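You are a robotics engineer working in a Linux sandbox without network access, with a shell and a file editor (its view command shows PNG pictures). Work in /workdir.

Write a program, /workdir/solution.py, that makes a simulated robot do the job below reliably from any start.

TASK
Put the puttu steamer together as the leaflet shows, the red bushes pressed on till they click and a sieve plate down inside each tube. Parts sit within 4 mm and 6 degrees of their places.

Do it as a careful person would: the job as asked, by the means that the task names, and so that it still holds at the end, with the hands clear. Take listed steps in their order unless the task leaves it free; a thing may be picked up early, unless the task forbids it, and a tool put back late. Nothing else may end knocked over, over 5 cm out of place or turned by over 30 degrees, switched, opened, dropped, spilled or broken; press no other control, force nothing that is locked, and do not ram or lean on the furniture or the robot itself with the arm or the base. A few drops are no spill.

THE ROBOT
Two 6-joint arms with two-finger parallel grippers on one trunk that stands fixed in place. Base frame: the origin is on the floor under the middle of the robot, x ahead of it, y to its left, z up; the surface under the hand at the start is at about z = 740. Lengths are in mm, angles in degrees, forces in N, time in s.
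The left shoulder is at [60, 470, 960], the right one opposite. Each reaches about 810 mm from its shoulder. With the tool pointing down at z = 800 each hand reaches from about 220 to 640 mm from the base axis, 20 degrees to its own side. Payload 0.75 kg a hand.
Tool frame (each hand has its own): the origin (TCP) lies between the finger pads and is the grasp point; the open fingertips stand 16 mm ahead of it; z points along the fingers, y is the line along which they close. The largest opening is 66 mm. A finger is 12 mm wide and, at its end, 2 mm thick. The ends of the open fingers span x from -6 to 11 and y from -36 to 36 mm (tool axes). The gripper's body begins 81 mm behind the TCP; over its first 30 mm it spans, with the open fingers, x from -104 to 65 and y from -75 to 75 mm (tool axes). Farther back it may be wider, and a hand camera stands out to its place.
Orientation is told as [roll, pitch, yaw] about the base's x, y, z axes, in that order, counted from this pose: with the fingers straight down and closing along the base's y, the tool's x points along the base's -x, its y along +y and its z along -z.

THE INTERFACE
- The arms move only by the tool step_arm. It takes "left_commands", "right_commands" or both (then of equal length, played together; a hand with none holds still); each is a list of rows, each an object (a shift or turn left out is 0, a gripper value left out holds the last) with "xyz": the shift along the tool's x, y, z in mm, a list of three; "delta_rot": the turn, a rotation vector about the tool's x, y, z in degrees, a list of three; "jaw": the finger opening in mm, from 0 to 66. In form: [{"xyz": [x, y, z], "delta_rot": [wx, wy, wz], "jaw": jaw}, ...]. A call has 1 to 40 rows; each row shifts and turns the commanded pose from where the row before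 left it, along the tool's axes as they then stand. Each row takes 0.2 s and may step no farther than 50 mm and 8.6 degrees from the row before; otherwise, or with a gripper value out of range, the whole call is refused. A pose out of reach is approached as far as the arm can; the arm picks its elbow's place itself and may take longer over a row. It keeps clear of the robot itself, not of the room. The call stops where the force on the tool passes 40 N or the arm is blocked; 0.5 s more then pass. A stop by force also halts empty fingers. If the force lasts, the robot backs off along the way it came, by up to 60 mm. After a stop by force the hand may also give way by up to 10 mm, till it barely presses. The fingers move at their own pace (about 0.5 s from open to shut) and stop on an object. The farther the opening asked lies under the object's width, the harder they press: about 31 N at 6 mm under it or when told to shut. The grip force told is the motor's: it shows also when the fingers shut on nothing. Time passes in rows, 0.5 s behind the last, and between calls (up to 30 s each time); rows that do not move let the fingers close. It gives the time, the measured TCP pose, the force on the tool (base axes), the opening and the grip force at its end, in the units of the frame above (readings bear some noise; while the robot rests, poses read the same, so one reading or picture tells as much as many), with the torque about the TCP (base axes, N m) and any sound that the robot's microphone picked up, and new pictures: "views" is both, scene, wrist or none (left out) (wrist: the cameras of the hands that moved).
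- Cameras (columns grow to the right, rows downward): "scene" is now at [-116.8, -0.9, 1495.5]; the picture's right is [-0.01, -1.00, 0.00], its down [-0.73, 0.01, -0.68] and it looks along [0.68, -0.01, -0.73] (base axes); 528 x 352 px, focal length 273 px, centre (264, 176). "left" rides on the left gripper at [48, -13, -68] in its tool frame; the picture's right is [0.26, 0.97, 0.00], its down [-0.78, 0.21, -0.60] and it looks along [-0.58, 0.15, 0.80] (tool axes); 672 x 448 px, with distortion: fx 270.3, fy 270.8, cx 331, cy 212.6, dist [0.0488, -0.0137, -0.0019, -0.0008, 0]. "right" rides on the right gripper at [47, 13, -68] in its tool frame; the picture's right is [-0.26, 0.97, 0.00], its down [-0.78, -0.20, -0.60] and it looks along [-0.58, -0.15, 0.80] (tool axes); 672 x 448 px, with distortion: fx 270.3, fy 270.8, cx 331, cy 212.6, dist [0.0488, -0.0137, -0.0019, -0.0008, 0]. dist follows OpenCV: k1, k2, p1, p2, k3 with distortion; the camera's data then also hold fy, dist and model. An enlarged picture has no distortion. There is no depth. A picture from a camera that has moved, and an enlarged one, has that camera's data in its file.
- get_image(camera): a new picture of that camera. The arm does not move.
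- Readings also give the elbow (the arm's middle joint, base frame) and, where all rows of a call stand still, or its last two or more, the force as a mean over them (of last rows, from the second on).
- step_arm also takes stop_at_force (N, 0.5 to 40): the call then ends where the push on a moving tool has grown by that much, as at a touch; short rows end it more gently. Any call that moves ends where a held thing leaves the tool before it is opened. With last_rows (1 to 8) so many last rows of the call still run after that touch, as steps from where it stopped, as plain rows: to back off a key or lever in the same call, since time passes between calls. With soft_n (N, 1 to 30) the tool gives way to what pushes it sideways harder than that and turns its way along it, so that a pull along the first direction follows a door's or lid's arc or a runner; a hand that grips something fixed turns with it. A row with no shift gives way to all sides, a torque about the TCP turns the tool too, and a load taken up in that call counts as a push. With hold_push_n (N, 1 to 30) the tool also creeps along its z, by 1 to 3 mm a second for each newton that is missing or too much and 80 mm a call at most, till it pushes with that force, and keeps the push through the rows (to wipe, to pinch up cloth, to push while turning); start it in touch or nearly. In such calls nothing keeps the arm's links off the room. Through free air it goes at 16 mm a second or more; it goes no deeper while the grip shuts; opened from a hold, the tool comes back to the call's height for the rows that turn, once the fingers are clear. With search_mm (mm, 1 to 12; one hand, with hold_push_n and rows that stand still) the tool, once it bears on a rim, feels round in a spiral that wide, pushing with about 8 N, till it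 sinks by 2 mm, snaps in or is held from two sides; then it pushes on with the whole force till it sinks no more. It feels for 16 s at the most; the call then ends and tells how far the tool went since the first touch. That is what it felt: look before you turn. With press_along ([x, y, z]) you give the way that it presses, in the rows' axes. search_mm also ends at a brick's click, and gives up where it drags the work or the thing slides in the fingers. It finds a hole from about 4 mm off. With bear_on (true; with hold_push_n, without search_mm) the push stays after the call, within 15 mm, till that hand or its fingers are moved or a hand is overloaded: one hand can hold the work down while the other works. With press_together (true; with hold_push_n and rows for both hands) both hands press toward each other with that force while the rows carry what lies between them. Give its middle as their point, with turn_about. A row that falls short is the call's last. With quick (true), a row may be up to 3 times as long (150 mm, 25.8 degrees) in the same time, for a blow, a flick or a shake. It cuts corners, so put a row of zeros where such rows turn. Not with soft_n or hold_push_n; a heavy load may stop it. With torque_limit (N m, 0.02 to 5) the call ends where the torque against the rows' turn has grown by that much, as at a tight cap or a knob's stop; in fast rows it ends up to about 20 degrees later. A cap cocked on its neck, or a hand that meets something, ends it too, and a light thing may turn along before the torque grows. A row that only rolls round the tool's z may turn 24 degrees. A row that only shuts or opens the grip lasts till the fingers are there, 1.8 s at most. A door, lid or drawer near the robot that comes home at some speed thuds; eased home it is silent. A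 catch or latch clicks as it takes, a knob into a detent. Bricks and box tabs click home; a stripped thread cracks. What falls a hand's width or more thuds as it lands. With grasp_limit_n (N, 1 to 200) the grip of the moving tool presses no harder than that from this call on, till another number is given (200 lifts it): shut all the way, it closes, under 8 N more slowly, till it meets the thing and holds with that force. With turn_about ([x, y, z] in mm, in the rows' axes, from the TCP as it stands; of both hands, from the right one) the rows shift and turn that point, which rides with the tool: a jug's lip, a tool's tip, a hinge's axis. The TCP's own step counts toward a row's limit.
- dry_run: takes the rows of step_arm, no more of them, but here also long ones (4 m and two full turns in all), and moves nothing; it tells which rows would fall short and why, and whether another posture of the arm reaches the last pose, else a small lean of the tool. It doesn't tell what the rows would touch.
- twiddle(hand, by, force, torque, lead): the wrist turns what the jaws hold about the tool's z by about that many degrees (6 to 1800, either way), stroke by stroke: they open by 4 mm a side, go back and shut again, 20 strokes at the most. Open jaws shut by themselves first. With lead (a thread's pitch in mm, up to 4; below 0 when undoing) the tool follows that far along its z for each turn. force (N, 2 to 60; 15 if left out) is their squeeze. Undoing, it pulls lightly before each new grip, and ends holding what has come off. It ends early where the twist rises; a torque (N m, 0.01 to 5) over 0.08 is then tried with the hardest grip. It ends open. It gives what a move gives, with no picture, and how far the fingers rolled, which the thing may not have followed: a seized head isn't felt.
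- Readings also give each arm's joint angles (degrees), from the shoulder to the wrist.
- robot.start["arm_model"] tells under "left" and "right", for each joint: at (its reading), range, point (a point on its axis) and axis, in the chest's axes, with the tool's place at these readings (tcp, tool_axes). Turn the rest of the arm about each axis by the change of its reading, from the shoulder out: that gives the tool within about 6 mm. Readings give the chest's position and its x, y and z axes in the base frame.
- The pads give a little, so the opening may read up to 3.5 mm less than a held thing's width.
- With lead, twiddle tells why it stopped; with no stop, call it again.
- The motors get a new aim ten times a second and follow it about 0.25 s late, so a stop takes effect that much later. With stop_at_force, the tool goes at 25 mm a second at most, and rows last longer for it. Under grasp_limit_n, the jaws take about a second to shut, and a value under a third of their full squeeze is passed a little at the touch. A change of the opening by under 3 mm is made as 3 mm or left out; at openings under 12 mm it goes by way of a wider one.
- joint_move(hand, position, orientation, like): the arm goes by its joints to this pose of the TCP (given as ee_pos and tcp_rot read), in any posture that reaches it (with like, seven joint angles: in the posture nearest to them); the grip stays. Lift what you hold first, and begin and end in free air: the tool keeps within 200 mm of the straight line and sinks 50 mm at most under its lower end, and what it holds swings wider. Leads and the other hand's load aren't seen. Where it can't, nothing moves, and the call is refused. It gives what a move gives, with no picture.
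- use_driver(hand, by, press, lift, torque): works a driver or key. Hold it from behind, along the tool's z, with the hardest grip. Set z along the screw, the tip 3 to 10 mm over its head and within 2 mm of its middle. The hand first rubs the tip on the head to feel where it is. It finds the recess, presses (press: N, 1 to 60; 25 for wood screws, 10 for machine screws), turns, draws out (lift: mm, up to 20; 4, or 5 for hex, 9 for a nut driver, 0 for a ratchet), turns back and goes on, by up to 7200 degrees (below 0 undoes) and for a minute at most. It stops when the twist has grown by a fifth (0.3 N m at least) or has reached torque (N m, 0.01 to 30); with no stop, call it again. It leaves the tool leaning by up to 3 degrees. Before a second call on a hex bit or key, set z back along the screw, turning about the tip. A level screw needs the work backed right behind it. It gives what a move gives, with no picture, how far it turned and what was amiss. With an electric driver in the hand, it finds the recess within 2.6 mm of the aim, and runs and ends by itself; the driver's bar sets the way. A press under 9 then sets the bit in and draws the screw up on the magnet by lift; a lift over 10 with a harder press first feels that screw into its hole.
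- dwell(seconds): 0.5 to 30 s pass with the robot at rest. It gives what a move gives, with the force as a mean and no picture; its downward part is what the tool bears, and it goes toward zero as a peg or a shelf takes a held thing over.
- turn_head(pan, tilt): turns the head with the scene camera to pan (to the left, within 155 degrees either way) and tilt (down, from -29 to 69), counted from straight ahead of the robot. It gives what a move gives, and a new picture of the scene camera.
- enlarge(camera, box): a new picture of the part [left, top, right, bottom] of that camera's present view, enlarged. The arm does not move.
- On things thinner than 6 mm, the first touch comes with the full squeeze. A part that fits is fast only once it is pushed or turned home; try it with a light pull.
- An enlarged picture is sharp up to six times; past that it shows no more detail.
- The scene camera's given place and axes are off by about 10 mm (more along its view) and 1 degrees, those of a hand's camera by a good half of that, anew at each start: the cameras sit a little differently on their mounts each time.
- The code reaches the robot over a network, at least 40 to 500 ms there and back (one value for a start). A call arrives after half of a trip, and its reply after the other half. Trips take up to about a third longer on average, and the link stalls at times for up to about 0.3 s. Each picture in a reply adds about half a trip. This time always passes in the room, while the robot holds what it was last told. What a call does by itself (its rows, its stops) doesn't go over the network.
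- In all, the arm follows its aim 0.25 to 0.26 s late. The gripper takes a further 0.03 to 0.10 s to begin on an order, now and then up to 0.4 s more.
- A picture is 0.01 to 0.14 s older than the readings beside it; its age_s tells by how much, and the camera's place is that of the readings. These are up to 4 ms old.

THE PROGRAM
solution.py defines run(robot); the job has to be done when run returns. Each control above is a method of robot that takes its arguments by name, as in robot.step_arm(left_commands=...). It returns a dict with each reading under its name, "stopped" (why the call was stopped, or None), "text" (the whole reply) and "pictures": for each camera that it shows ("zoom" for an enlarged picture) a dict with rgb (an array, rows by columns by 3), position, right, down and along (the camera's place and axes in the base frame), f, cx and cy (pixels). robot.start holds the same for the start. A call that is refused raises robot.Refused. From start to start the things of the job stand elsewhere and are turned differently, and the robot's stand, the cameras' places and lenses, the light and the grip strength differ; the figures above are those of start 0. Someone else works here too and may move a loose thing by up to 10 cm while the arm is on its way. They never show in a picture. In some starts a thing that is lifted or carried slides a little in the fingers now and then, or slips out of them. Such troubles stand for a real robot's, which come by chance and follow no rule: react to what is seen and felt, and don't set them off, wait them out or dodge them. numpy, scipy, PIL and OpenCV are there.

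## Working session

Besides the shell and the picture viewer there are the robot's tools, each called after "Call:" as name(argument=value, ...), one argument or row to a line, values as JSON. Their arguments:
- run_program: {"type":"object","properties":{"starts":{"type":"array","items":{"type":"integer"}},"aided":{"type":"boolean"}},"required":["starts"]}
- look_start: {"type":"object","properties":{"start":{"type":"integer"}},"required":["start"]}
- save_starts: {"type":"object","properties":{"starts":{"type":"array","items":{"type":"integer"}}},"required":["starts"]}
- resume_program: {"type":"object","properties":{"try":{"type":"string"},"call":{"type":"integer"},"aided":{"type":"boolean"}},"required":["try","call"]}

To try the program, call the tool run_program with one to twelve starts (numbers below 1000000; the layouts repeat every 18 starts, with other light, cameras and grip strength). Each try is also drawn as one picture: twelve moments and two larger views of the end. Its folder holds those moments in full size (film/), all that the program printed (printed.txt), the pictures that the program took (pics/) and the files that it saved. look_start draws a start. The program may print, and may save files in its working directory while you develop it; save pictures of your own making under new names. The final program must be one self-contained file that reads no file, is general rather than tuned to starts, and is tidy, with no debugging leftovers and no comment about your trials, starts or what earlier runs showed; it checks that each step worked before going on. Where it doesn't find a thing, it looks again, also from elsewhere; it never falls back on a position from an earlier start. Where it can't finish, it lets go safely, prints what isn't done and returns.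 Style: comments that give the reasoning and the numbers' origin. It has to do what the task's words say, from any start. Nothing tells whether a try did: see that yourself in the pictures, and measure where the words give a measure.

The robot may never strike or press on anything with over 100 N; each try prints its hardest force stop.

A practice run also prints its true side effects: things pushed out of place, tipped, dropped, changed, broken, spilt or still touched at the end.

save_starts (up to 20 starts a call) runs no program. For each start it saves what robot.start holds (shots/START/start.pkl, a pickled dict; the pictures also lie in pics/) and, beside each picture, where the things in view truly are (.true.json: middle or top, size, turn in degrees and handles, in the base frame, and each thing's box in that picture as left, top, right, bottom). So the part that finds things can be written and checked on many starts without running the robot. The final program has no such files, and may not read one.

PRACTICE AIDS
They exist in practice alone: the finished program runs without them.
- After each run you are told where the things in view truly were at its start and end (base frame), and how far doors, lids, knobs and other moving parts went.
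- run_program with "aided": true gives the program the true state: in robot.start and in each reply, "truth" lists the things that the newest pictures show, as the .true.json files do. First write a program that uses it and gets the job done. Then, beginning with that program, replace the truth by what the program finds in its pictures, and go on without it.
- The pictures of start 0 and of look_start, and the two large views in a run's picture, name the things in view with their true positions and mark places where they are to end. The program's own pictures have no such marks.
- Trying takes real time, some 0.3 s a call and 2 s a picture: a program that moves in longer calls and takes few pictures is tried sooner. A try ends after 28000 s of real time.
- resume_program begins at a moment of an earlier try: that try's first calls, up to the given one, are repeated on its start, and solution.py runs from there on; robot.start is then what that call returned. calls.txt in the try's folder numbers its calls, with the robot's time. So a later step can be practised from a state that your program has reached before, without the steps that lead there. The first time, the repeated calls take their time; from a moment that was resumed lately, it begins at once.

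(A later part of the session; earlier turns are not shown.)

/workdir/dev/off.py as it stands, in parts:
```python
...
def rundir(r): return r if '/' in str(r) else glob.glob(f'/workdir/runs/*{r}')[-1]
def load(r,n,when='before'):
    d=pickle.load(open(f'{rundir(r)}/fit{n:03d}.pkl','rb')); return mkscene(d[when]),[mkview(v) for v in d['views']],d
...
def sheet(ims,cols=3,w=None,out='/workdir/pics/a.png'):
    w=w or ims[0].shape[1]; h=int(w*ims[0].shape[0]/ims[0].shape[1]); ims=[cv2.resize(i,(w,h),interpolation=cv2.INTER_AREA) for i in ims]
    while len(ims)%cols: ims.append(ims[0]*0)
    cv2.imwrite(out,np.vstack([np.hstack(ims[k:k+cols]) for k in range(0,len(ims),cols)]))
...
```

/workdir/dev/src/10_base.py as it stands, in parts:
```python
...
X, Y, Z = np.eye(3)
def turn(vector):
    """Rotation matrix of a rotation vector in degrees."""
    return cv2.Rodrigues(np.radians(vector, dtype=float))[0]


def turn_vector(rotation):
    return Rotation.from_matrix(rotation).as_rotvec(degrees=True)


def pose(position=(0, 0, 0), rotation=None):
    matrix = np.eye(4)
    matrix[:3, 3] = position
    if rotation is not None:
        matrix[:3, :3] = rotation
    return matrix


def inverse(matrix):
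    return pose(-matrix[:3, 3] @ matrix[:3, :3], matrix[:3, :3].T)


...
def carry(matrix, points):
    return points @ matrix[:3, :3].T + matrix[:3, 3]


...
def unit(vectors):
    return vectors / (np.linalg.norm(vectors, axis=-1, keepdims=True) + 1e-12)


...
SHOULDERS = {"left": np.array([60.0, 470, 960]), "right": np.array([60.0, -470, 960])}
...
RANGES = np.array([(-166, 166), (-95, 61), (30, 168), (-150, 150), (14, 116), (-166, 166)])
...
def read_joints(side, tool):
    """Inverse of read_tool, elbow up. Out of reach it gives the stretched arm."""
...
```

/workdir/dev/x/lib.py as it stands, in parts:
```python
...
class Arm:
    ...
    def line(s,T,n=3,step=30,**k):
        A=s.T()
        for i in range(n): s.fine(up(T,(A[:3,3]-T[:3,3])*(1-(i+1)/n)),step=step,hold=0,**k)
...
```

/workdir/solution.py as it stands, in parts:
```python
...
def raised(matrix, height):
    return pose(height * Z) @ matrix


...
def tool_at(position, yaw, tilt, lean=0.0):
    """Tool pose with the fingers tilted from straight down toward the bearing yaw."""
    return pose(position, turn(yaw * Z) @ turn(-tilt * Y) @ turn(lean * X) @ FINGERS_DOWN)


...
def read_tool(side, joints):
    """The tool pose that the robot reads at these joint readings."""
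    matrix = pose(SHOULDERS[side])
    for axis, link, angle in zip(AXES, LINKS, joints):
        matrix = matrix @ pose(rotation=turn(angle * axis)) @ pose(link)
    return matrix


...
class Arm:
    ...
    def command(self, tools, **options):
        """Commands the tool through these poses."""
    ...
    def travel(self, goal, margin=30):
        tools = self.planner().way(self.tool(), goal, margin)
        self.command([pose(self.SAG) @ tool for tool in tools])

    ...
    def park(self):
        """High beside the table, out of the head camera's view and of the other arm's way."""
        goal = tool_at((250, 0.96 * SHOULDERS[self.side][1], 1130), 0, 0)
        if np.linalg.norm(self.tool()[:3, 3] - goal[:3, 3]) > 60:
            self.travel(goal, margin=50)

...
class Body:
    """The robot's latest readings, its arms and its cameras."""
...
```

Call:
run_program(
  starts=[0],
  aided=true,
)

```text
start 0: the program ran to its end; ended at 254 s after 196 calls; force stops 0; side effects: puttu bush1 is still touched; picture: runs/019_start0/film.png
truly, at the start (base frame, mm): steamer pot middle [428.0, -15.0, 780.0], turned -97.0 degrees; nozzle lid middle [437.0, 246.0, 762.0], turned -6.0 degrees; puttu tube middle [633.0, -431.0, 803.0], turned -139.0 degrees; sieve plate middle [602.0, -107.0, 797.0], turned -65.0 degrees; vented cap middle [423.0, -475.0, 760.0], turned -76.0 degrees; puttu tube middle [489.0, -278.0, 803.0], turned 39.0 degrees; sieve plate middle [398.0, -309.0, 797.0], turned 66.0 degrees; vented cap middle [434.0, -184.0, 760.0], turned -171.0 degrees; puttu tube middle [308.0, -447.0, 803.0], turned -180.0 degrees; sieve plate middle [260.0, -289.0, 797.0], turned 99.0 degrees; vented cap middle [251.0, -45.0,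 760.0], turned 167.0 degrees; rubber bush middle [230.0, 175.0, 747.0], turned -178.0 degrees; rubber bush middle [265.0, 52.0, 747.0], turned 95.0 degrees; rubber bush middle [267.0, 408.0, 747.0], turned 168.0 degrees; leaflet middle [667.0, 292.0, 873.0], turned -85.0 degrees
truly, at the end (base frame, mm): steamer pot middle [428.0, -15.0, 780.0], turned -97.0 degrees; nozzle lid middle [428.0, -15.0, 834.0], turned -43.0 degrees; puttu tube middle [633.0, -431.0, 803.0], turned -139.0 degrees; sieve plate middle [602.0, -107.0, 797.0], turned -65.0 degrees; vented cap middle [423.0, -475.0, 760.0], turned -76.0 degrees; puttu tube middle [489.0, -278.0, 803.0], turned 39.0 degrees; sieve plate middle [398.0, -309.0, 797.0], turned 66.0 degrees; vented cap middle [434.0, -184.0, 760.0], turned -171.0 degrees; puttu tube middle [308.0, -447.0, 803.0], turned -180.0 degrees; sieve plate middle [260.0, -289.0, 797.0], turned 99.0 degrees; vented cap middle [251.0, -45.0, 760.0], turned 167.0 degrees; rubber bush middle [230.0, 175.0, 747.0], turned -178.0 degrees; rubber bush middle [260.0, 59.0, 788.0], turned 95.0 degrees; rubber bush middle [267.0, 408.0, 747.0], turned 168.0 degrees
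EXC Trouble('the left arm cannot set the bush down as it holds it')
cpu 16 calls 196
```

```bash
cd /workdir; head -c 9000 runs/019_start0/debug.txt
```

```text
[16] detect scene sieve 1.0 [ 420. -322.]
[16] detect scene sieve 1.0 [ 624. -116.]
[16] detect scene cap 1.0 [ 454. -194.]
[16] detect scene lid 0.98 [450. 240.]
[16] detect scene pot 0.93 [446. -22.]
[16] detect scene cap 0.93 [ 448. -492.]
[16] detect scene tube 0.92 [ 512. -288.]
[16] detect scene tube 0.9 [ 664. -446.]
[16] detect scene tube 0.89 [ 332. -464.]
[16] detect scene bush 0.77 [280.  44.]
[16] detect scene bush 0.74 [278. 398.]
[16] detect scene cap 0.69 [268. -54.]
[16] detect scene sieve 0.67 [ 278. -302.]
[112] detect left bush 1.0 [233. 172.]
[112] route lid [441. 243.] 0.4 left 24 None
[118] fit26 lid err[ 0.9  0.  -0.5] true tilt 0 foot [740.0, 784.0] lean 0.0 z 739.5 | leaflet:0.22/41 *lid:0.91/327
[120]    z=825.8 rad 3.4 tan 3.2 z -3.9 spin [-0.19 -0.22  0.27] trim [ 2.98 -0.29 -0.1 ] F 1.8 w 40.0
[121]    z=817.6 rad 2.0 tan -2.0 z 0.3 spin [-0.4  -0.29  0.12] trim [ 3.97 -1.81  0.16] F 2.1 w 40.0
[122]    z=811.9 rad 2.8 tan 0.2 z 2.2 spin [-0.73 -0.57 -0.2 ] trim [ 5.96 -2.89  1.95] F 2.2 w 40.0
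[123]    z=807.9 rad 1.1 tan 1.1 z 1.2 spin [-0.53 -0.4  -0.06] trim [ 6.92 -2.97  2.87] F 2.5 w 40.0
[124]    z=805.1 rad 0.4 tan -1.7 z 0.3 spin [-0.14 -0.64 -0.08] trim [ 6.85 -3.71  3.07] F 1.1 w 40.0
[125]    z=803.1 rad 0.3 tan -1.4 z 1.5 spin [-0.28 -0.73 -0.23] trim [ 6.77 -4.32  4.25] F 2.2 w 40.0
[126]    z=801.1 rad -3.3 tan -0.3 z -1.8 spin [ 0.19  0.27 -0.02] trim [ 4.4  -3.07  2.79] F 2.6 w 40.0
[127]    z=799.1 rad -3.2 tan -0.7 z -2.2 spin [0.33 0.56 0.07] trim [ 2.09 -1.99  1.06] F 2.6 w 40.0
[128]    z=797.1 rad -1.0 tan -1.1 z -0.4 spin [ 0.15  0.39 -0.09] trim [ 1.21 -1.97  0.78] F 1.6 w 40.0
[129]    z=794.1 rad 0.8 tan 0.6 z -0.8 spin [-0.    0.29 -0.25] trim [ 1.56 -2.04  0.78] F 2.1 w 40.0
[130]    z=791.2 rad 1.3 tan 0.6 z -0.0 spin [-0.16  0.15 -0.11] trim [ 2.07 -2.22  0.78] F 2.6 w 40.0
[131]    z=788.2 rad 1.5 tan 1.0 z 0.1 spin [-0.1   0.14  0.  ] trim [ 2.67 -2.35  0.78] F 1.8 w 40.0
[132]    z=785.3 rad 2.5 tan 0.8 z 1.4 spin [-0.2  -0.43 -0.06] trim [ 3.61 -2.74  0.78] F 3.6 w 40.0
[133]    z=782.3 rad 3.0 tan -0.5 z 2.3 spin [-0.43 -0.45  0.04] trim [ 4.59 -3.44  0.78] F 1.7 w 40.0
[134]    z=779.4 rad 2.6 tan -0.6 z 2.5 spin [-0.36 -0.48 -0.15] trim [ 5.4  -4.08  0.78] F 1.7 w 40.0
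[135]    z=776.4 rad 1.4 tan -0.9 z 2.5 spin [-0.38 -0.48 -0.26] trim [ 5.8  -4.52  0.78] F 2.2 w 40.0
[136]    z=773.5 rad 0.2 tan -0.9 z 3.1 spin [-0.41 -0.48 -0.38] trim [ 5.76 -4.71  0.78] F 3.2 w 40.0
[137]    z=770.5 rad -0.5 tan -0.7 z 4.2 spin [-0.41 -0.38 -0.31] trim [ 5.52 -4.73  0.78] F 2.2 w 40.0
[138] width 18.9 off [-0.74  1.12 -4.22]
[139]    rise 22: rad -9.2 tan 0.5 z 17.9
[140]    rise 45: rad -11.7 tan 0.3 z 37.9
[144] fit27 lid err[ 0.5 -0.8 -0.8] true tilt 2 foot [775.0, 829.0] lean 2.7 z 779.3 | *lid:0.64/159 leaflet:0.21/14
[149] fit28 lid err[ 0.6  0.  -0.9] true tilt 1 foot [847.0, 896.0] lean 1.8 z 849.1 | *lid:0.62/170
[150]    z=841.6 rad 4.7 tan 0.6 z 5.9 spin [-1.   -1.05 -0.13] trim [ 2.45 -2.84  7.69] F -0.3 w 18.9
[151]    z=836.3 rad 2.7 tan -0.8 z 4.2 spin [-0.99 -0.57 -0.14] trim [ 3.52 -4.76 11.03] F 0.0 w 18.9
[152]    z=832.6 rad 1.8 tan 1.0 z 3.3 spin [-1.   -0.57 -0.06] trim [ 4.7  -5.63 13.67] F -1.9 w 18.9
[153]    z=830.1 rad 0.2 tan 1.5 z 0.9 spin [-0.72 -0.58  0.  ] trim [ 5.27 -5.38 14.41] F -1.4 w 18.9
[154]    z=828.1 rad -0.4 tan 0.4 z -0.6 spin [-0.65 -0.64  0.04] trim [ 5.23 -5.06 13.92] F -1.6 w 18.9
[155]    z=826.1 rad -1.4 tan 0.5 z 1.4 spin [-0.03 -0.11  0.16] trim [ 4.73 -4.06 15.07] F -0.9 w 18.9
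[156]    z=824.1 rad 0.1 tan 0.4 z 2.5 spin [-0.27 -0.28  0.24] trim [ 4.91 -4.02 17.1 ] F -1.6 w 18.9
[157]    z=822.1 rad 0.5 tan 0.2 z 1.0 spin [-0.27 -0.28  0.23] trim [ 5.22 -4.28 17.92] F -1.2 w 18.9
[158]    z=819.6 rad 0.8 tan 0.3 z -1.3 spin [-0.27 -0.27  0.22] trim [ 5.45 -4.49 17.92] F -1.0 w 18.9
[159]    z=817.1 rad -0.2 tan 0.1 z -3.9 spin [-0.03 -0.09  0.19] trim [ 5.42 -4.42 17.92] F -0.7 w 18.9
[160]    z=814.6 rad -0.7 tan -0.4 z -6.1 spin [0.07 0.11 0.22] trim [ 5.21 -4.25 17.92] F -0.6 w 18.9
[160] rests at 8.6
[162]    rise 25: rad -8.0 tan -0.1 z 6.4
[163]    rise 50: rad -6.6 tan -0.4 z 31.9
[167] fit29 lid err[ 0.6 -0.3 -0.4] true tilt 0 foot [812.0, 856.0] lean 0.1 z 811.6 | *lid:0.90/318
[167] sits [ 0.57 -0.28 -0.4 ] 0.1
[167] route bush [268.  49.] 11.8 left 24 None
[173] fit30 bush err[0.4 0.3 0.5] true tilt 0 foot [740.0, 755.0] lean 0.2 z 740.0 | *bush:0.82/322
[175]    z=791.9 rad 1.8 tan -0.8 z -1.7 spin [-0.44 -0.3   0.17] trim [ 0.38 -1.46  1.64] F 1.8 w 59.8
[176]    z=783.8 rad 2.0 tan 0.4 z 1.9 spin [-0.68 -0.47 -0.12] trim [ 1.22 -2.84  3.2 ] F 1.9 w 59.8
[177]    z=778.2 rad 1.0 tan 0.2 z -0.2 spin [-0.48 -0.25 -0.18] trim [ 1.67 -3.54  3.06] F 2.7 w 59.8
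[178]    z=774.2 rad 1.5 tan 0.5 z 1.1 spin [-0.54 -0.27  0.31] trim [ 2.41 -4.55  3.96] F 3.0 w 59.8
[179]    z=771.5 rad 1.5 tan 0.3 z 1.6 spin [-0.48 -0.3   0.18] trim [ 3.03 -5.55  5.21] F 0.9 w 59.8
[180]    z=769.5 rad 0.7 tan 0.4 z 0.8 spin [-0.57 -0.25  0.08] trim [ 3.39 -5.95  5.84] F 1.9 w 59.8
[181]    z=767.5 rad -1.8 tan 1.0 z -1.6 spin [ 0.1  -0.1   0.26] trim [ 3.11 -4.44  4.55] F 1.8 w 59.8
[182]    z=765.5 rad -2.8 tan 0.5 z -1.8 spin [0.36 0.18 0.18] trim [ 2.29 -2.34  3.11] F 2.7 w 59.8
[183]    z=763.5 rad -1.7 tan -0.3 z -1.5 spin [ 0.28  0.33 -0.3 ] trim [ 1.56 -1.15  1.9 ] F 2.6 w 59.8
[184]    z=763.1 rad 0.5 tan 0.2 z 0.7 spin [ 0.23  0.36 -0.44] trim [ 1.82 -1.48  2.42] F 1.7 w 59.8
[185]    z=760.7 rad 1.6 tan 0.6 z 1.5 spin [0.19 0.33 0.07] trim [ 2.22 -1.99  2.42] F 2.1 w 59.8
[186]    z=758.2 rad 2.9 tan 0.9 z 1.7 spin [-0.02  0.04  0.21] trim [ 2.88 -2.94  2.42] F 1.3 w 59.8
[187]    z=755.8 rad 3.1 tan 1.0 z 2.3 spin [-0.21 -0.05  0.28] trim [ 3.6  -3.96  2.42] F 1.6 w 59.8
[188]    z=753.4 rad 2.4 tan 0.9 z 2.2 spin [-0.27 -0.11  0.31] trim [ 4.17 -4.73  2.42] F 2.4 w 59.8
[189]    z=751.0 rad 2.4 tan 0.8 z 1.8 spin [-0.28 -0.1   0.29] trim [ 4.73 -5.5   2.42] F 2.6 w 59.8
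[190] width 44.6 off [-1.03 -0.59 -1.44]
[191]    rise 22: rad -6.2 tan -0.8 z 18.6
[192]    rise 45: rad -8.9 tan -2.3 z 39.1
[196] fit31 bush err[ 0.3  0.4 -1.2] true tilt 2 foot [779.0, 797.0] lean 3.2 z 779.3 | *bush:0.48/314
[196] Traceback (most recent call last):
  File "solution.py", line 1442, in run
    try: _run(_R)
         ~~~~^^^^
  File "solution.py", line 1371, in run
    bushes = [fit_part(body, BUSH, lid, at, homes) for at in nozzles]
              ~~~~~~~~^^^^^^^^^^^^^^^^^^^^^^^^^^^^
  File "solution.py", line 1356, in fit_part
    leave(body, arm, base, local)
    ~~~~~^^^^^^^^^^^^^^^^^^^^^^^^
  File "solution.py", line 1319, in leave
    raise Trouble(f"the {arm.side} arm cannot set the {part.shape.name} down as it holds it")
<run_path>.Trouble: the left arm cannot set the bush down as it holds it
```

```bash
cd /workdir/dev; cat > t4.py <<'E'
from off import *
L=[e for e in pickle.load(open(rundir('019_start0')+'/log.pkl','rb')) if e[0]=='track']
q0=None
for _,n,side,tool,point,e,ac,spin,q,aim in L:
    c=read_joints(side,aim)
    if q0 is None or n!=n0+1: print('q',q.round())
    else: print(n,'dq',' '.join(f'{x:5.2f}' for x in q-q0),'| c-q',' '.join(f'{x:5.2f}' for x in c-q))
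    q0,n0=q,n
E
python3 t4.py; cat fr2.py | head -40
```

```text
q [ 37.  18. 116. -25.  25.  38.]
121 dq -0.74  1.92 -0.00 -1.24 -1.73  0.79 | c-q -0.42  0.53 -0.82  0.36 -0.35 -0.43
122 dq  0.48  1.14 -0.02 -1.56 -0.43  2.23 | c-q -0.01  0.31 -0.86  0.34 -0.64 -0.20
123 dq  0.05  0.58 -0.14 -0.42 -0.69  0.43 | c-q -0.56  0.24 -0.95  0.92 -0.63 -1.18
124 dq -0.67  0.30 -0.06  1.42 -0.53 -1.72 | c-q -0.15  0.26 -0.87 -0.60 -0.67  0.46
125 dq  0.11  0.54 -0.11 -0.68 -0.18  0.89 | c-q  0.39  0.03 -0.72 -1.26 -0.80  1.44
126 dq  0.18  0.04  0.00 -1.64 -1.00  1.59 | c-q  0.25  0.09 -0.58 -0.29 -0.23  0.49
127 dq -0.05  0.15  0.34 -0.92 -0.76  0.83 | c-q  0.15  0.12 -0.28 -0.06 -0.16  0.27
128 dq  0.02  0.35  0.38 -0.94 -0.37  1.11 | c-q  0.25  0.05 -0.17  0.03 -0.27  0.19
129 dq  0.35  0.23  0.28 -1.10 -0.13  1.53 | c-q  0.04  0.24 -0.33  0.56 -0.49 -0.63
130 dq -0.01  0.53  0.01 -0.46 -0.32  0.33 | c-q -0.24  0.18 -0.35  0.66 -0.66 -0.82
131 dq  0.01  0.44  0.09 -0.57 -0.54  0.55 | c-q -0.28  0.26 -0.54  0.65 -0.49 -0.78
132 dq -0.14  0.62 -0.13  0.82 -0.08 -0.76 | c-q -0.22  0.16 -0.52 -0.72 -0.80  0.49
133 dq -0.13  0.57  0.04 -0.98 -0.41  0.73 | c-q -0.11  0.16 -0.78 -0.28 -0.70  0.31
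134 dq -0.02  0.53 -0.10 -0.67 -0.37  0.87 | c-q  0.04  0.23 -0.97 -0.26 -0.57  0.22
135 dq -0.02  0.61 -0.29 -0.64 -0.24  0.74 | c-q  0.08  0.20 -0.92 -0.22 -0.62  0.11
136 dq  0.01  0.72 -0.33 -0.81 -0.28  0.94 | c-q  0.11  0.01 -0.74 -0.14 -0.66 -0.03
137 dq  0.04  0.69 -0.10 -1.38 -0.56  1.38 | c-q  0.10 -0.22 -0.66  0.38 -0.48 -0.49
q [55. 44. 62. -7. 53.  4.]
151 dq  0.01  0.46 -0.07 -0.48 -0.68  0.18 | c-q -0.08 -0.53 -0.96  0.21 -0.08 -0.35
152 dq  0.18  0.43 -0.25 -0.05 -0.17  0.13 | c-q -0.07 -0.69 -1.05  0.23 -0.18 -0.31
153 dq -0.03  0.21 -0.30  0.26 -0.13 -0.18 | c-q -0.34 -0.86 -0.75  0.18 -0.44 -0.53
154 dq -0.16  0.13 -0.16  0.20 -0.00 -0.27 | c-q -0.30 -1.10 -0.07  0.02 -1.14 -0.38
155 dq  0.01 -0.11  1.23 -0.04 -1.94 -0.06 | c-q -0.17 -1.09 -0.53 -0.08 -0.13 -0.09
156 dq -0.02  0.12  0.32  0.04 -0.15 -0.12 | c-q -0.17 -1.42 -0.28 -0.17 -0.37  0.09
157 dq -0.02 -0.05  0.19 -0.01 -0.15  0.00 | c-q -0.14 -1.44 -0.32 -0.24 -0.42  0.21
158 dq  0.01 -0.05  0.13 -0.01 -0.08  0.02 | c-q -0.12 -1.28 -0.30 -0.31 -0.72  0.33
159 dq -0.01 -0.02  0.10 -0.03 -0.38  0.05 | c-q -0.10 -1.01 -0.36 -0.29 -0.63  0.31
160 dq -0.02 -0.02  0.16 -0.11 -0.34 -0.01 | c-q -0.08 -0.83 -0.32 -0.20 -0.64  0.33
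q [ 56.  32.  99.  27.  46. -89.]
176 dq  0.16  1.50  0.05  0.71 -1.24 -0.57 | c-q  0.18 -0.38 -0.05  0.33 -0.50 -0.36
177 dq  0.03  0.45  0.04  0.38 -0.72 -0.49 | c-q -0.02 -0.15 -0.34  0.36 -0.27 -0.60
178 dq  0.01  0.72 -0.06  0.31 -0.31 -0.90 | c-q -0.02 -0.28 -0.35  0.49 -0.50 -0.32
179 dq -0.05  0.41  0.05  0.38 -0.42 -0.38 | c-q -0.03 -0.35 -0.55  0.38 -0.38 -0.25
180 dq  0.07  0.25 -0.23 -0.13 -0.08  0.25 | c-q -0.05 -0.42 -0.46  0.66 -0.51 -0.60
181 dq  0.01  0.10 -0.13  0.73 -0.33 -0.90 | c-q -0.10 -0.34 -0.30  0.24 -0.50 -0.09
182 dq -0.01  0.21  0.09  0.33 -0.62 -0.45 | c-q -0.25 -0.30 -0.02  0.25 -0.35 -0.21
183 dq -0.02  0.06  0.44  0.14 -0.67  0.09 | c-q -0.21 -0.18  0.07  0.50 -0.20 -0.75
184 dq  0.06  0.02  0.65  0.38 -0.63 -0.35 | c-q -0.17 -0.11 -0.31  0.31  0.26 -0.62
185 dq -0.00  0.40  0.05  0.24 -0.12 -0.80 | c-q -0.29 -0.12 -0.67  0.11  0.52 -0.05
186 dq -0.06  0.36 -0.02  0.15  0.13 -0.28 | c-q -0.25 -0.06 -0.84  0.10  0.22  0.01
187 dq  0.03  0.47 -0.18 -0.01 -0.06 -0.07 | c-q -0.29 -0.05 -1.00  0.21  0.17 -0.07
188 dq -0.02  0.45 -0.31  0.07 -0.02 -0.11 | c-q -0.28 -0.00 -1.05  0.23  0.09 -0.08
189 dq  0.00  0.28 -0.02  0.15 -0.22 -0.20 | c-q -0.28  0.17 -1.31  0.20  0.17 -0.03
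from fr import *
D=pickle.load(open(f'/workdir/runs/007_start0/log.pkl','rb'))
for b in (2,):
    L=D['log'][b*26:b*26+26]; m=D['am'][L[0]['h']]; q=np.array([qfit(m,d) for d in L]); qc=np.array([d['qc'] for d in L]); e=qc-q
    for i in range(1,26): print('dqc',qc[i]-qc[i-1],'dq',q[i]-q[i-1],'e',e[i],'raw',qc[i]-L[i]['q'])
```

```bash
cd /workdir/dev; ls ../runs; for r in 007 010 011 012 013; do echo "== $r"; awk '/^def run/,0' ../runs/${r}_start0/solution.py | head -40; done
```

```text
002_start1
003_start0
004_start0
005_start0
006_start0
006_start3
006_start6
007_start0
007_start3
008_start0
009_start0
010_start0
011_start0
012_start0
013_start0
014_start0
015_start0
017_start0
018_start0
018_start1
018_start2
018_start3
018_start4
018_start5
019_start0
== 007
def run(robot):
    s=robot.start; A={h:Arm(robot,h) for h in SH}; log=[]
    rng=np.random.default_rng(1)
    for h in SH:
        a=A[h]; oh='left' if h=='right' else 'right'; o=A[oh]; sg=1 if h=='left' else -1; m=s['arm_model'][h]
        o.jm([230,-sg*480,1150],toolR(0,0))
        for p,tilt,roll in (([300,sg*300,900],0,0),([420,sg*100,950],0,60),([420,0,1050],40,0),([450,-sg*80,950],50,0)):
            r=a.jm(p,toolR(radial(h,p),tilt,roll),like=[0,0,0,90,0,60,0]); q0=np.array(r[h+'_joint angles'])[J]; qc=q0.copy()
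            for i in range(26):
                if i%3!=2: qc=q0+np.clip(qc-q0+rng.choice([-1,1],6)*rng.choice([.15,.3,.6,1.2,2.4],6),-3,3)
                P,R=fk(m,qc); r=a.to(P,R)
                log.append(dict(h=h,i=i,qc=qc,cmd=(P,R),q=np.array(r[h+'_joint angles'])[J],pose=pose(r,h),F=r[h+'_wrist_force'],T=r[h+'_torque']))
    pickle.dump({'am':s['arm_model'],'log':log},open('log.pkl','wb'))
    a=A['right']; a.jm([230,-480,1150],toolR(0,0))
    a=A['left']
    for p in ([330,200,1000],[300,200,880]):
        a.jm(p,toolR(-150,10)); a.rows([{}],views='both')
== 010
def run(robot):
    L=Arm(robot,'left') if 'left_ee_pos' in robot.start else None
    if L is None: robot.start=robot.dwell(seconds=0.5); L=Arm(robot,'left')
    L.anchor(); park(L)
    b=truth(robot,'rubber bush',(267,408)); lid=truth(robot,'nozzle lid')[0]
    pick(L,b['centre'],740+18,20,62,6,lift=170)
    noz=[np.r_[lid['centre'][:2],0]+46.9*rz(lid['yaw']+90+120*k)[:,0] for k in range(3)]
    N=min(noz,key=lambda n:np.linalg.norm(n[:2]-SHOULDER['left'][:2])); z=lid['foot_top_z'][0]+10.4; T=aim(N+[0,0,z+18],radial('left',N),20)
    L.fine(up(T,70)); print(N,'held',tb(truth(robot,'rubber bush',N)),L.b())
    for d in(40,25,20,16,12,8,4,0,-4,-8,-12): e=L.fine(up(T,d),learn=d>18); print(d,e,L.b())
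    L.rows([{}],views='both'); print(tb(truth(robot,'rubber bush',N)))
    L.jaw(58); print(L.b()); L.line(up(T,60)); L.rows([{}],views='both');print(tb(truth(robot,'rubber bush',N)))
== 011
def run(robot):
    L=Arm(robot,'left'); L.anchor(); park(L)
    for x,y,yaw,tilt in((267,408,-17,20),(267,408,-17,0),(209,100,180,0),(209,100,-170,10),(209,100,-90,0),(230,100,-90,0),(250,100,-90,0),(230,100,0,0),(250,100,0,0)):
        L.fine(aim([x,y,950],yaw,tilt),step=45,learn=False)
        r=dry(L,aim([x,y,758],yaw,tilt)); print(x,y,yaw,tilt,[k for k in r if k not in('text','stopped')],r['text'][:500])
    park(L)
    b=truth(robot,'rubber bush',(267,408)); lid=truth(robot,'nozzle lid')[0]
    pick(L,b['centre'],740+18,15,62,6,lift=200,dyaw=-120)
    noz=[np.r_[lid['centre'][:2],0]+46.9*rz(lid['yaw']+90+120*k)[:,0] for k in range(3)]
    N=min(noz,key=lambda n:np.linalg.norm(n[:2]-SHOULDER['left'][:2])); z=lid['foot_top_z'][0]+10.4; T=aim(N+[0,0,z+18],radial('left',N),15)
    L.fine(up(T,90)); print(N,'held',tb(truth(robot,'rubber bush',N)),L.b())
    for d in(40,25,20,16,12,8,4,0,-4,-8,-12): e=L.fine(up(T,d),learn=d>18); print(d,e,L.b())
    L.rows([{}],views='both'); print(tb(truth(robot,'rubber bush',N)))
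    L.jaw(58); print(L.b()); L.line(up(T,60)); L.rows([{}],views='both');print(tb(truth(robot,'rubber bush',N)))
== 012
def run(robot):
    L=Arm(robot,'left'); L.anchor(); park(L)
    b=truth(robot,'rubber bush',(267,408)); lid=truth(robot,'nozzle lid')[0]
    pick(L,b['centre'],740+20,15,62,6,lift=200,dyaw=-120)
    noz=[np.r_[lid['centre'][:2],0]+46.9*rz(lid['yaw']+90+120*k)[:,0] for k in range(3)]
    N=min(noz,key=lambda n:np.linalg.norm(n[:2]-SHOULDER['left'][:2])); z=lid['foot_top_z'][0]+10.4; T=aim(N+[0,0,z+20],radial('left',N),15)
    L.fine(up(T,90)); print(N,'held',tb(truth(robot,'rubber bush',N)),L.b())
    for d in(40,25,20,16,12,8,4,0,-4,-8,-12): e=L.fine(up(T,d),learn=d>18); print(d,e,L.b())
    L.rows([{}],views='both'); print(tb(truth(robot,'rubber bush',N)))
    L.jaw(58); print(L.b()); L.line(up(T,60)); L.rows([{}],views='both');print(tb(truth(robot,'rubber bush',N)))
== 013
def run(robot):
    L,R=Arm(robot,'left'),Arm(robot,'right'); L.anchor(); R.anchor(); park(L); park(R); out=[]
    R.go(R.J(aim([330,-290,1010],70,45)),step=45,hold=4)
    for yaw,w in((0,66),(-90,66),(-180,66),(90,66),(0,20),(-90,20)):
        L.jaw(w); L.go(L.J(aim([400,60,1000],yaw,0)),step=45,hold=5)
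        r=robot.dwell(seconds=0.5); out.append((r,robot.get_image(camera='right')['pictures']['right'],robot.enlarge(camera='right',box=[150,20,510,260])['pictures']['zoom']))
    park(R); L.jaw(40)
    T=aim([400,20,900],radial('left',[400,20]),15); log=[]
    def rec(tag): log.append((tag,L.last['time_s'],L.cmd.copy(),L.q.copy()))
    for rep in range(3):
        L.go(L.J(up(T,[40*rep-40,60,90])),step=40,hold=0); rec('far')
        L.go(L.J(up(T,20)),step=30,hold=0); rec('near')
        for i in range(5): L.take(robot.dwell(seconds=0.5)); rec('dwell')
        for i in range(4): L.rows([{}]); rec('zero')
        for i in range(10): L.go(L.J(up(T,18-2*i)),hold=0); rec('down2')
    for d in([.4,0,0],[0,.4,0]):
        P=np.zeros(3)
        for sg in [1]*10+[-1]*20+[1]*10: P=P+sg*np.array(d); L.go(L.J(up(T,P)),hold=0); rec('side')
    pickle.dump((out,log),open('log.pkl','wb'))
```

```bash
cd /workdir/dev; mkdir -p x; cat > x/sid.py <<'E'

import pickle
def debug(*a): pass
def trace(*a): pass
def run(robot):
    body=Body(robot); arm=body.arms['left']; log=[]
    body.scene.missing=lambda:[]
    arm.park()
    T=tool_at((400,560,830),15,24)
    def go(tag,q,**k):
        r=arm.command([read_tool('left',q)],**k); log.append((tag,r['time_s'],q.copy(),body.joints['left'].copy(),r['left_joint angles'],r['left_wrist_force']))
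    arm.travel(raised(T,60)); q=read_joints('left',T); go('init',q)
    for j in (0,2,4,1):
        for sg in [1]*8+[-1]*16+[1]*8:
            q=q+sg*np.eye(6)[j]*(0.15 if j in(0,4) else 0.2); go(f'j{j}',q)
    for rep in range(3):
        go('up',read_joints('left',raised(T,40)))
        for h in np.arange(20,-41,-2.5): go(f'down{rep}',read_joints('left',raised(T,h)))
    pickle.dump(log,open('log.pkl','wb'))
E
cat src/[1-8]*.py x/sid.py > ../solution.py
```

```text
(no output)
```

Call:
run_program(
  starts=[0],
  aided=true,
)

```text
start 0: the program ran to its end; ended at 180 s after 211 calls; force stops 0; side effects: none; picture: runs/020_start0/film.png
truly, at the start (base frame, mm): steamer pot middle [428.0, -15.0, 780.0], turned -97.0 degrees; nozzle lid middle [437.0, 246.0, 762.0], turned -6.0 degrees; puttu tube middle [633.0, -431.0, 803.0], turned -139.0 degrees; sieve plate middle [602.0, -107.0, 797.0], turned -65.0 degrees; vented cap middle [423.0, -475.0, 760.0], turned -76.0 degrees; puttu tube middle [489.0, -278.0, 803.0], turned 39.0 degrees; sieve plate middle [398.0, -309.0, 797.0], turned 66.0 degrees; vented cap middle [434.0, -184.0, 760.0], turned -171.0 degrees; puttu tube middle [308.0, -447.0, 803.0], turned -180.0 degrees; sieve plate middle [260.0, -289.0, 797.0], turned 99.0 degrees; vented cap middle [251.0, -45.0, 760.0], turned 167.0 degrees; rubber bush middle [230.0, 175.0, 747.0], turned -178.0 degrees; rubber bush middle [265.0, 52.0, 747.0], turned 95.0 degrees; rubber bush middle [267.0, 408.0, 747.0], turned 168.0 degrees; leaflet middle [667.0, 292.0, 873.0], turned -85.0 degrees
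truly, at the end (base frame, mm): steamer pot middle [428.0, -15.0, 780.0], turned -97.0 degrees; nozzle lid middle [437.0, 246.0, 762.0], turned -6.0 degrees; puttu tube middle [633.0, -431.0, 803.0], turned -139.0 degrees; sieve plate middle [602.0, -107.0, 797.0], turned -65.0 degrees; vented cap middle [423.0, -475.0, 760.0], turned -76.0 degrees; puttu tube middle [489.0, -278.0, 803.0], turned 39.0 degrees; sieve plate middle [398.0, -309.0, 797.0], turned 66.0 degrees; vented cap middle [434.0, -184.0, 760.0], turned -171.0 degrees; puttu tube middle [308.0, -447.0, 803.0], turned -180.0 degrees; sieve plate middle [260.0, -289.0, 797.0], turned 99.0 degrees; vented cap middle [251.0, -45.0, 760.0], turned 167.0 degrees; rubber bush middle [230.0, 175.0, 747.0], turned -178.0 degrees; rubber bush middle [265.0, 52.0, 747.0], turned 95.0 degrees; rubber bush middle [267.0, 408.0, 747.0], turned 168.0 degrees; leaflet middle [667.0, 292.0, 873.0], turned -85.0 degrees
```

```bash
cd /workdir/dev; cat > plot.py <<'E'
import numpy as np,cv2
COL=[(200,0,0),(0,150,0),(0,0,220),(0,160,200),(200,0,200),(120,120,0),(0,0,0),(100,100,255)]
def panel(series,title='',w=460,h=300,lines=True,grid=None):
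    im=np.full((h,w,3),255,np.uint8); X=np.concatenate([s[0] for s in series]); Y=np.concatenate([s[1] for s in series])
    x0,x1,y0,y1=X.min(),X.max()+1e-9,Y.min(),Y.max()+1e-9
    f=lambda x,y:(int(40+(x-x0)/(x1-x0)*(w-50)),int(h-20-(y-y0)/(y1-y0)*(h-40)))
    def ticks(a,b):
        s=10**np.floor(np.log10((b-a)/2)); s*= 1 if (b-a)/s<8 else 2 if (b-a)/s<14 else 5
        return np.arange(np.ceil(a/s)*s,b,s)
    for y in ticks(y0,y1): cv2.line(im,f(x0,y),f(x1,y),(225,)*3); cv2.putText(im,f'{y:.3g}' if abs(y)>1e-9 else '0',(0,f(x0,y)[1]+4),0,0.35,(0,0,0))
    for x in ticks(x0,x1): cv2.line(im,f(x,y0),f(x,y1),(225,)*3); cv2.putText(im,f'{x:.3g}' if abs(x)>1e-9 else '0',(f(x,y0)[0]-8,h-5),0,0.35,(0,0,0))
    for k,(x,y) in enumerate(series):
        P=[f(a,b) for a,b in zip(x,y)]
        for p in P: cv2.circle(im,p,2,COL[k%8],-1)
        if lines:
            for a,b in zip(P,P[1:]): cv2.line(im,a,b,COL[k%8],1,cv2.LINE_AA)
    cv2.putText(im,title,(45,12),0,0.45,(0,0,0)); return im
E
cat > t4.py <<'E'
from off import *
from plot import *
L=pickle.load(open(rundir('020_start0')+'/log.pkl','rb'))
def sel(t): return np.array([e[2] for e in L if e[0]==t]),np.array([e[3] for e in L if e[0]==t])
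ims=[]
for j in (0,2,4,1):
    c,q=sel(f'j{j}'); ims.append(panel([(c[:,j]-c[:,j].mean(),q[:,j]-c[:,j].mean())],f'joint {j} q vs cmd'))
c=np.array([e[2] for e in L if e[0][0]=='j']);q=np.array([e[3] for e in L if e[0][0]=='j'])
ims.append(panel([(np.arange(len(c)),(c-q)[:,j]) for j in(0,3,5)],'c-q 0,3,5'));ims.append(panel([(np.arange(len(c)),(c-q)[:,j]) for j in(1,2,4)],'c-q 1,2,4'))
for j in range(6):
    ims.append(panel([(np.arange(25),(sel(f'down{r}')[0]-sel(f'down{r}')[1])[:,j]) for r in range(3)],f'descent c-q joint {j}, dq={np.diff(sel("down0")[0][:,j]).mean():.2f}'))
sheet(ims,3); print(np.diff([e[1] for e in L])[:20])
E
python3 t4.py
```

```text
[1.  0.8 0.8 0.8 0.8 0.8 0.8 0.8 0.8 0.9 0.8 0.8 0.8 0.8 0.8 0.8 0.9 0.8 0.8 0.8]
```

View /workdir/pics/a.png

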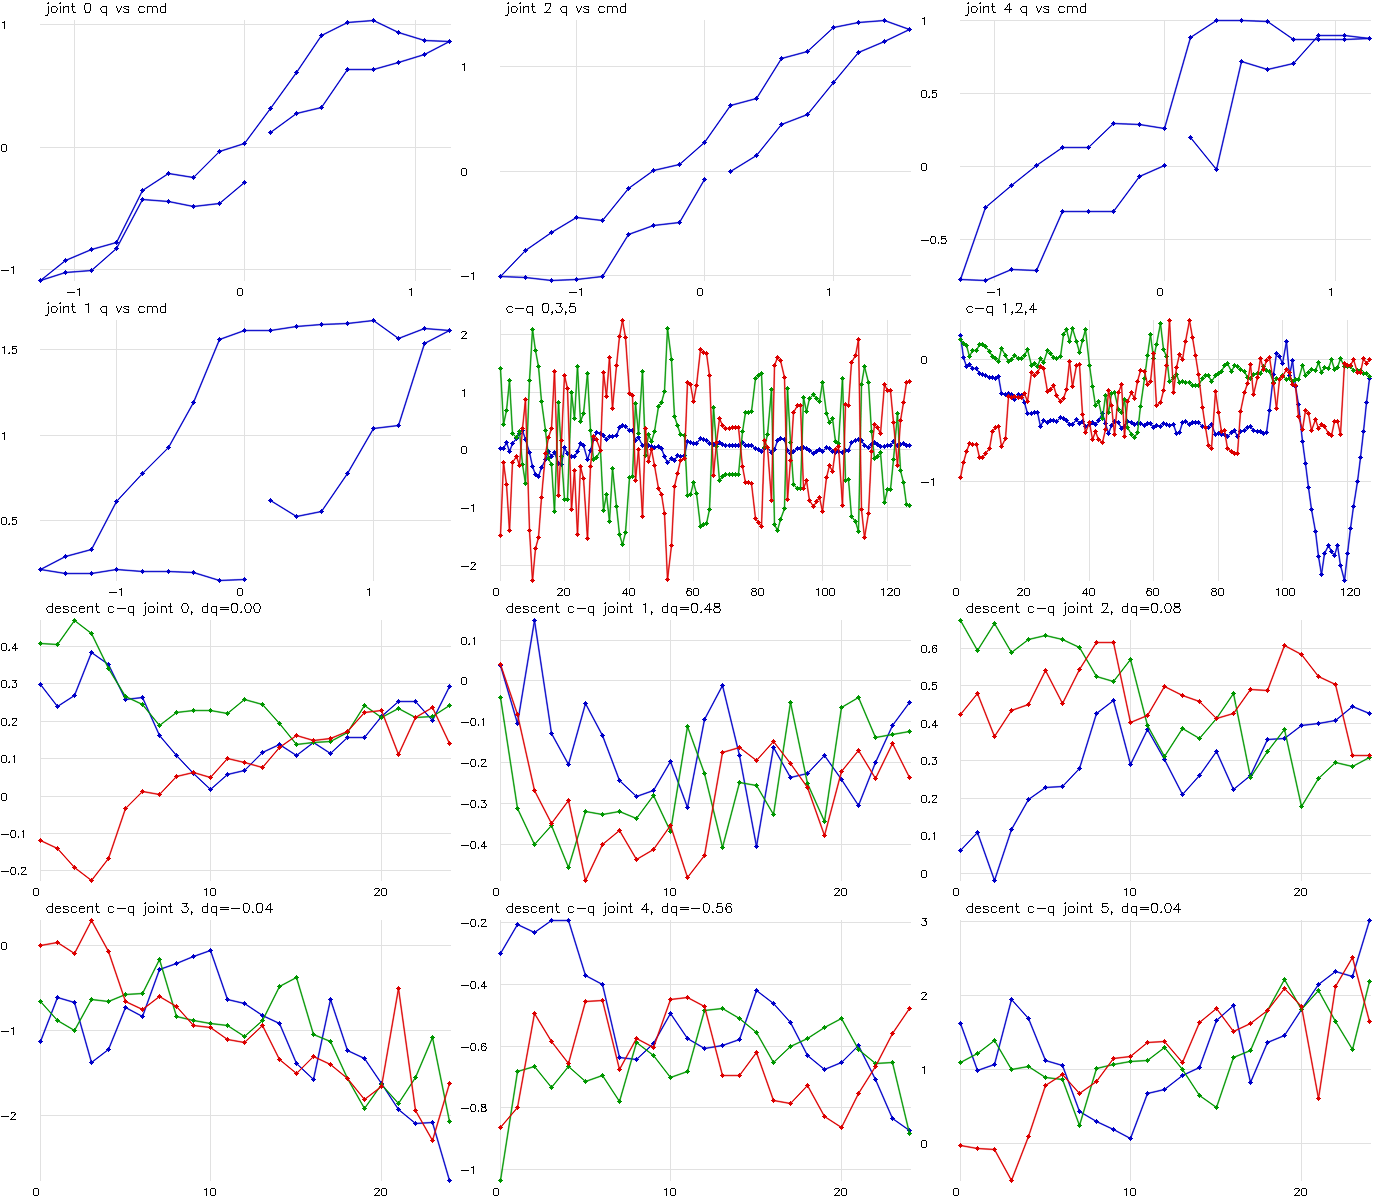

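```bash
cd /workdir/dev; cat > plant.py <<'E'
from off import *
class Plant:
    def __init__(s,q,rng,sp=0.5,sr=0.3,rho=0.6,creep=0.1,k=1.0,mid=None,jn=0.05):
        s.q=q.copy(); s.rng=rng; s.sd=np.r_[[sp]*3,[sr]*3]; s.rho=rho; s.n=rng.normal(size=6)*s.sd; s.creep=creep; s.jn=jn
        s.b=np.array([.16,.85,.36,.22,.25,.22])*k; s.mid=np.array([.1,-1.0,0.05,0,-.4,0]) if mid is None else mid
    def step(s,T):
        s.n=s.rho*s.n+np.sqrt(1-s.rho**2)*s.rng.normal(size=6)*s.sd
        c=read_joints('left',T@pose(s.n[:3],turn(s.n[3:])))-s.mid
        b=s.b*(1+s.rng.normal(size=6)*s.jn)
        s.q=np.clip(s.q,c-b,c+b); s.q=s.q+(c-s.q)*s.creep*np.array([1,.5,1,1,1,1]); return s.q
def stats(C,Q):
    E=[]
    for c,q in zip(C,Q):
        a,b=read_tool('left',c),read_tool('left',q); ac=unit(np.cross(Z,a[:3,3]-SHOULDERS['left'])); B=np.array([np.cross(ac,Z),ac,Z])
        E.append(np.r_[B@(b[:3,3]-a[:3,3]),B@turn_vector(b[:3,:3]@a[:3,:3].T)])
    return np.array(E)
def summary(tags,E):
    out=[]
    for grp in(('j0','j2'),('down0','down1','down2')):
        for lag in(1,2,5):
            out.append(np.sqrt(np.mean(np.vstack([(E[tags==t][3:][lag:]-E[tags==t][3:][:-lag])**2 for t in grp]),0)))
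    return np.array(out)
if __name__=='__main__':
    L=pickle.load(open(rundir('020_start0')+'/log.pkl','rb')); tags=np.array([e[0] for e in L]); C=np.array([e[2] for e in L]); Q=np.array([e[3] for e in L])
    S=summary(tags,stats(C,Q)); print(S); best=[]
    TT=[read_tool('left',c) for c in C]
    for sp,sr,rho,creep in product((.3,.5,.8),(.2,.3,.45),(0,.5,.8),(.05,.15)):
        M=[]
        for seed in range(2):
            p=Plant(Q[0],np.random.default_rng(seed),sp,sr,rho,creep); M.append(summary(tags,stats(C,[p.step(T) for T in TT])))
        M=np.mean(M,0); best.append((np.mean(np.log(M/S)**2),sp,sr,rho,creep,M))
    best.sort(key=lambda b:b[0])
    for b in best[:6]: print(b[:5])
    print(best[0][5])
E
python3 plant.py
```

```text
[[0.72 0.55 0.45 0.11 0.14 0.17]
 [1.14 0.75 0.71 0.14 0.21 0.18]
 [2.29 1.13 1.39 0.21 0.39 0.26]
 [0.39 0.2  0.52 0.04 0.08 0.07]
 [0.52 0.3  0.67 0.05 0.1  0.1 ]
 [0.61 0.52 0.62 0.06 0.11 0.12]]
(np.float64(0.3082437828441495), 0.3, 0.2, 0.8, 0.05)
(np.float64(0.3089087116603532), 0.5, 0.2, 0.8, 0.05)
(np.float64(0.3157670716288268), 0.5, 0.2, 0.8, 0.15)
(np.float64(0.31762465746832447), 0.3, 0.2, 0.8, 0.15)
(np.float64(0.32997963043044837), 0.8, 0.2, 0.8, 0.05)
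(np.float64(0.33260259027153505), 0.8, 0.2, 0.8, 0.15)
[[0.64 0.38 0.41 0.1  0.1  0.15]
 [1.07 0.59 0.7  0.15 0.17 0.21]
 [2.16 0.96 1.45 0.25 0.3  0.29]
 [0.45 0.4  0.44 0.11 0.17 0.17]
 [0.49 0.6  0.48 0.17 0.2  0.23]
 [0.55 0.83 0.54 0.28 0.28 0.32]]
```

```bash
cd /workdir/dev; cat > tune.py <<'E'
from plant import *
def jac(q,point):
    p0=read_tool('left',q); J=[]
    for j in range(6):
        p=read_tool('left',q+0.01*np.eye(6)[j]); J.append(np.r_[carry(p,point)-carry(p0,point),turn_vector(p[:3,:3]@p0[:3,:3].T)]/0.01)
    return np.array(J).T
def cases(n,seed=0):
    r=np.random.default_rng(seed); out=[]
    while len(out)<n:
        L=r.choice([0,20,107]); z=r.choice([760,850,850,950,1060]) if L else r.choice([751,850]); 
        T=tool_at(SHOULDERS['left']*(1,1,0)+(r.uniform(250,700),0,z),r.normal()*50,r.choice([0,12,24,35,45])); q=read_joints('left',T)
        if (np.abs(q-RANGES.mean(1))<np.ptp(RANGES,axis=1)/2).all() and read_joints('left',raised(T,50))[2]>35: out.append((T,carry(inverse(T),T[:3,3]-L*Z)))
    return out
class Cart:
    def __init__(s,ki=.8,kp=0,kr=.3,kz=.8): s.t=3*Z; s.r=0*Z; s.b=0*Z; s.k=(ki,kp,kr,kz)
    def step(s,p,T,pt):
        due=carry(T,pt); now=read_tool('left',p.step(pose(due+s.t+s.b,turn(s.r))@pose(-due)@T)); e=due-carry(now,pt); ki,kp,kr,kz=s.k
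        s.t=s.t+e*(ki,ki,kz); s.b=np.clip(kp*e*(1,1,0),-2,2); s.r=s.r+kr*turn_vector(T[:3,:3]@now[:3,:3].T); return e
class Obs:
    B=np.array([.16,.85,.36,.22,.25,.22])
    def __init__(s,K=.6,bf=.8,eps=.08,lever=None,stay=0): s.m=np.array([0,-1.,0,0,-.3,0]); s.k=(K,bf,eps,lever,stay)
    def step(s,p,T,pt):
        K,bf,eps,lever,stay=s.k; q=p.q; want=read_joints('left',T); b=s.B*np.array([bf,1,bf,bf,bf,bf])
        if lever:
            J=jac(q,pt); W=np.r_[1,1,.5,[lever]*3][:,None]*J; A=W.T@W
            want=q+np.linalg.solve(A+np.diag(stay*np.array([1,0,2,.3,.3,.3])),A@(want-q))
        c=want+s.m+b*np.clip((want-q)/eps,-1,1); pred=np.clip(q,c-s.m-b,c-s.m+b)
        qn=p.step(read_tool('left',c)); s.m=s.m+K*(pred-qn); return carry(T,pt)-carry(read_tool('left',qn),pt)
class PI:
    def __init__(s,ki=.5,kp=1): s.t=np.array([0,-.2,0,0,-.3,0]); s.b=0; s.k=(ki,kp)
    def step(s,p,T,pt):
        want=read_joints('left',T); qn=p.step(read_tool('left',want+s.t+s.b)); e=want-qn
        s.t=s.t+s.k[0]*e; s.b=np.clip(s.k[1]*e,-Obs.B,Obs.B)*(1,0,1,1,1,1); return carry(T,pt)-carry(read_tool('left',qn),pt)
CS=cases(60)
def ev(mk,sr=.1,sp=.4):
    E=[];N=[]
    for i,(T,pt) in enumerate(CS):
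        r=np.random.default_rng(i); p=Plant(np.zeros(6),r,sp,sr,.8,.08,r.uniform(.7,1.4),jn=.08); p.mid=p.mid+r.normal(size=6)*(.15,.5,.3,.15,.2,.2)
        p.q=read_joints('left',raised(T,40))-p.mid*r.uniform(0,1)+p.b*r.uniform(-1,1,6)*(1,0,1,1,1,1)
        c=mk(); h=(carry(read_tool('left',p.q),pt)-carry(T,pt))[2]; extra=0; n=0
        while extra<6:
            extra+=h<=3; h-=0.4 if extra else np.clip(.3*(h-3),2,20); e=c.step(p,raised(T,h),pt); n+=1
            if h<=3 and np.hypot(*e[:2])<.7: break
        N.append(n); E.append([c.step(p,raised(T,h-2.5*k),pt) for k in range(1,7)])
    E=np.array(E); lat=np.hypot(E[...,0],E[...,1])
    return f"first2 {np.sqrt((E[:,:2]**2).mean((0,1)))} later {np.sqrt((E[:,2:]**2).mean((0,1)))} p90 {np.percentile(lat[:,:2].max(1),90):.2f} {np.percentile(lat.max(1),90):.2f} n {np.mean(N):.1f}"
if __name__=='__main__':
    for a in((.8,0,.3,.8),(.8,0,0,.8),(.4,1,0,.6),(.3,.8,.1,.6),(.4,.5,0,.5)): print('cart',a,ev(lambda:Cart(*a)))
    for a in((.5,1),(.5,.5),(.3,1),(.7,1)): print('pi',a,ev(lambda:PI(*a)))
    for a in((.6,.8,.08),(.6,.6,.08),(.8,.8,.15),(.4,.8,.15),(.6,.8,.15,1,10),(.6,.8,.15,1,30),(.6,.8,.15,2,10)): print('obs',a,ev(lambda:Obs(*a)))
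E
time python3 tune.py
```

```text
cart (0.8, 0, 0.3, 0.8) first2 [0.94 0.43 1.13] later [0.97 0.51 0.97] p90 2.08 3.35 n 9.3
cart (0.8, 0, 0, 0.8) first2 [0.88 0.41 1.07] later [0.92 0.48 0.93] p90 2.00 2.66 n 9.3
cart (0.4, 1, 0, 0.6) first2 [1.1  0.34 1.49] later [1.26 0.44 1.46] p90 2.02 2.47 n 9.7
cart (0.3, 0.8, 0.1, 0.6) first2 [0.93 0.35 1.34] later [0.88 0.45 1.17] p90 1.87 2.39 n 9.8
cart (0.4, 0.5, 0, 0.5) first2 [0.93 0.32 1.01] later [0.98 0.47 0.95] p90 1.91 2.52 n 9.5
pi (0.5, 1) first2 [0.74 0.32 0.94] later [0.85 0.35 0.97] p90 1.45 2.30 n 9.1
pi (0.5, 0.5) first2 [0.67 0.3  0.84] later [0.73 0.36 0.91] p90 1.47 1.90 n 8.9
pi (0.3, 1) first2 [0.79 0.38 0.94] later [0.84 0.36 0.94] p90 1.65 2.05 n 9.1
pi (0.7, 1) first2 [0.97 0.38 1.06] later [0.94 0.4  0.96] p90 2.23 2.43 n 9.2
obs (0.6, 0.8, 0.08) first2 [0.58 0.34 0.85] later [0.58 0.34 0.79] p90 1.28 1.54 n 8.6
obs (0.6, 0.6, 0.08) first2 [0.64 0.33 0.97] later [0.62 0.35 0.84] p90 1.46 1.95 n 8.6
obs (0.8, 0.8, 0.15) first2 [0.67 0.4  0.95] later [0.63 0.41 0.95] p90 1.53 1.72 n 8.8
obs (0.4, 0.8, 0.15) first2 [0.6  0.45 0.85] later [0.62 0.45 0.78] p90 1.26 1.68 n 8.9
obs (0.6, 0.8, 0.15, 1, 10) first2 [1.04 2.27 2.39] later [1.11 3.11 2.4 ] p90 2.16 2.66 n 11.3
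obs (0.6, 0.8, 0.15, 1, 30) first2 [1.33 2.61 3.3 ] later [1.49 3.6  3.75] p90 2.33 3.13 n 11.2
obs (0.6, 0.8, 0.15, 2, 10) first2 [1.13 1.71 3.27] later [1.29 2.24 3.75] p90 2.36 2.79 n 12.4
real	0m7.406s
user	0m7.593s
sys	0m0.016s
```

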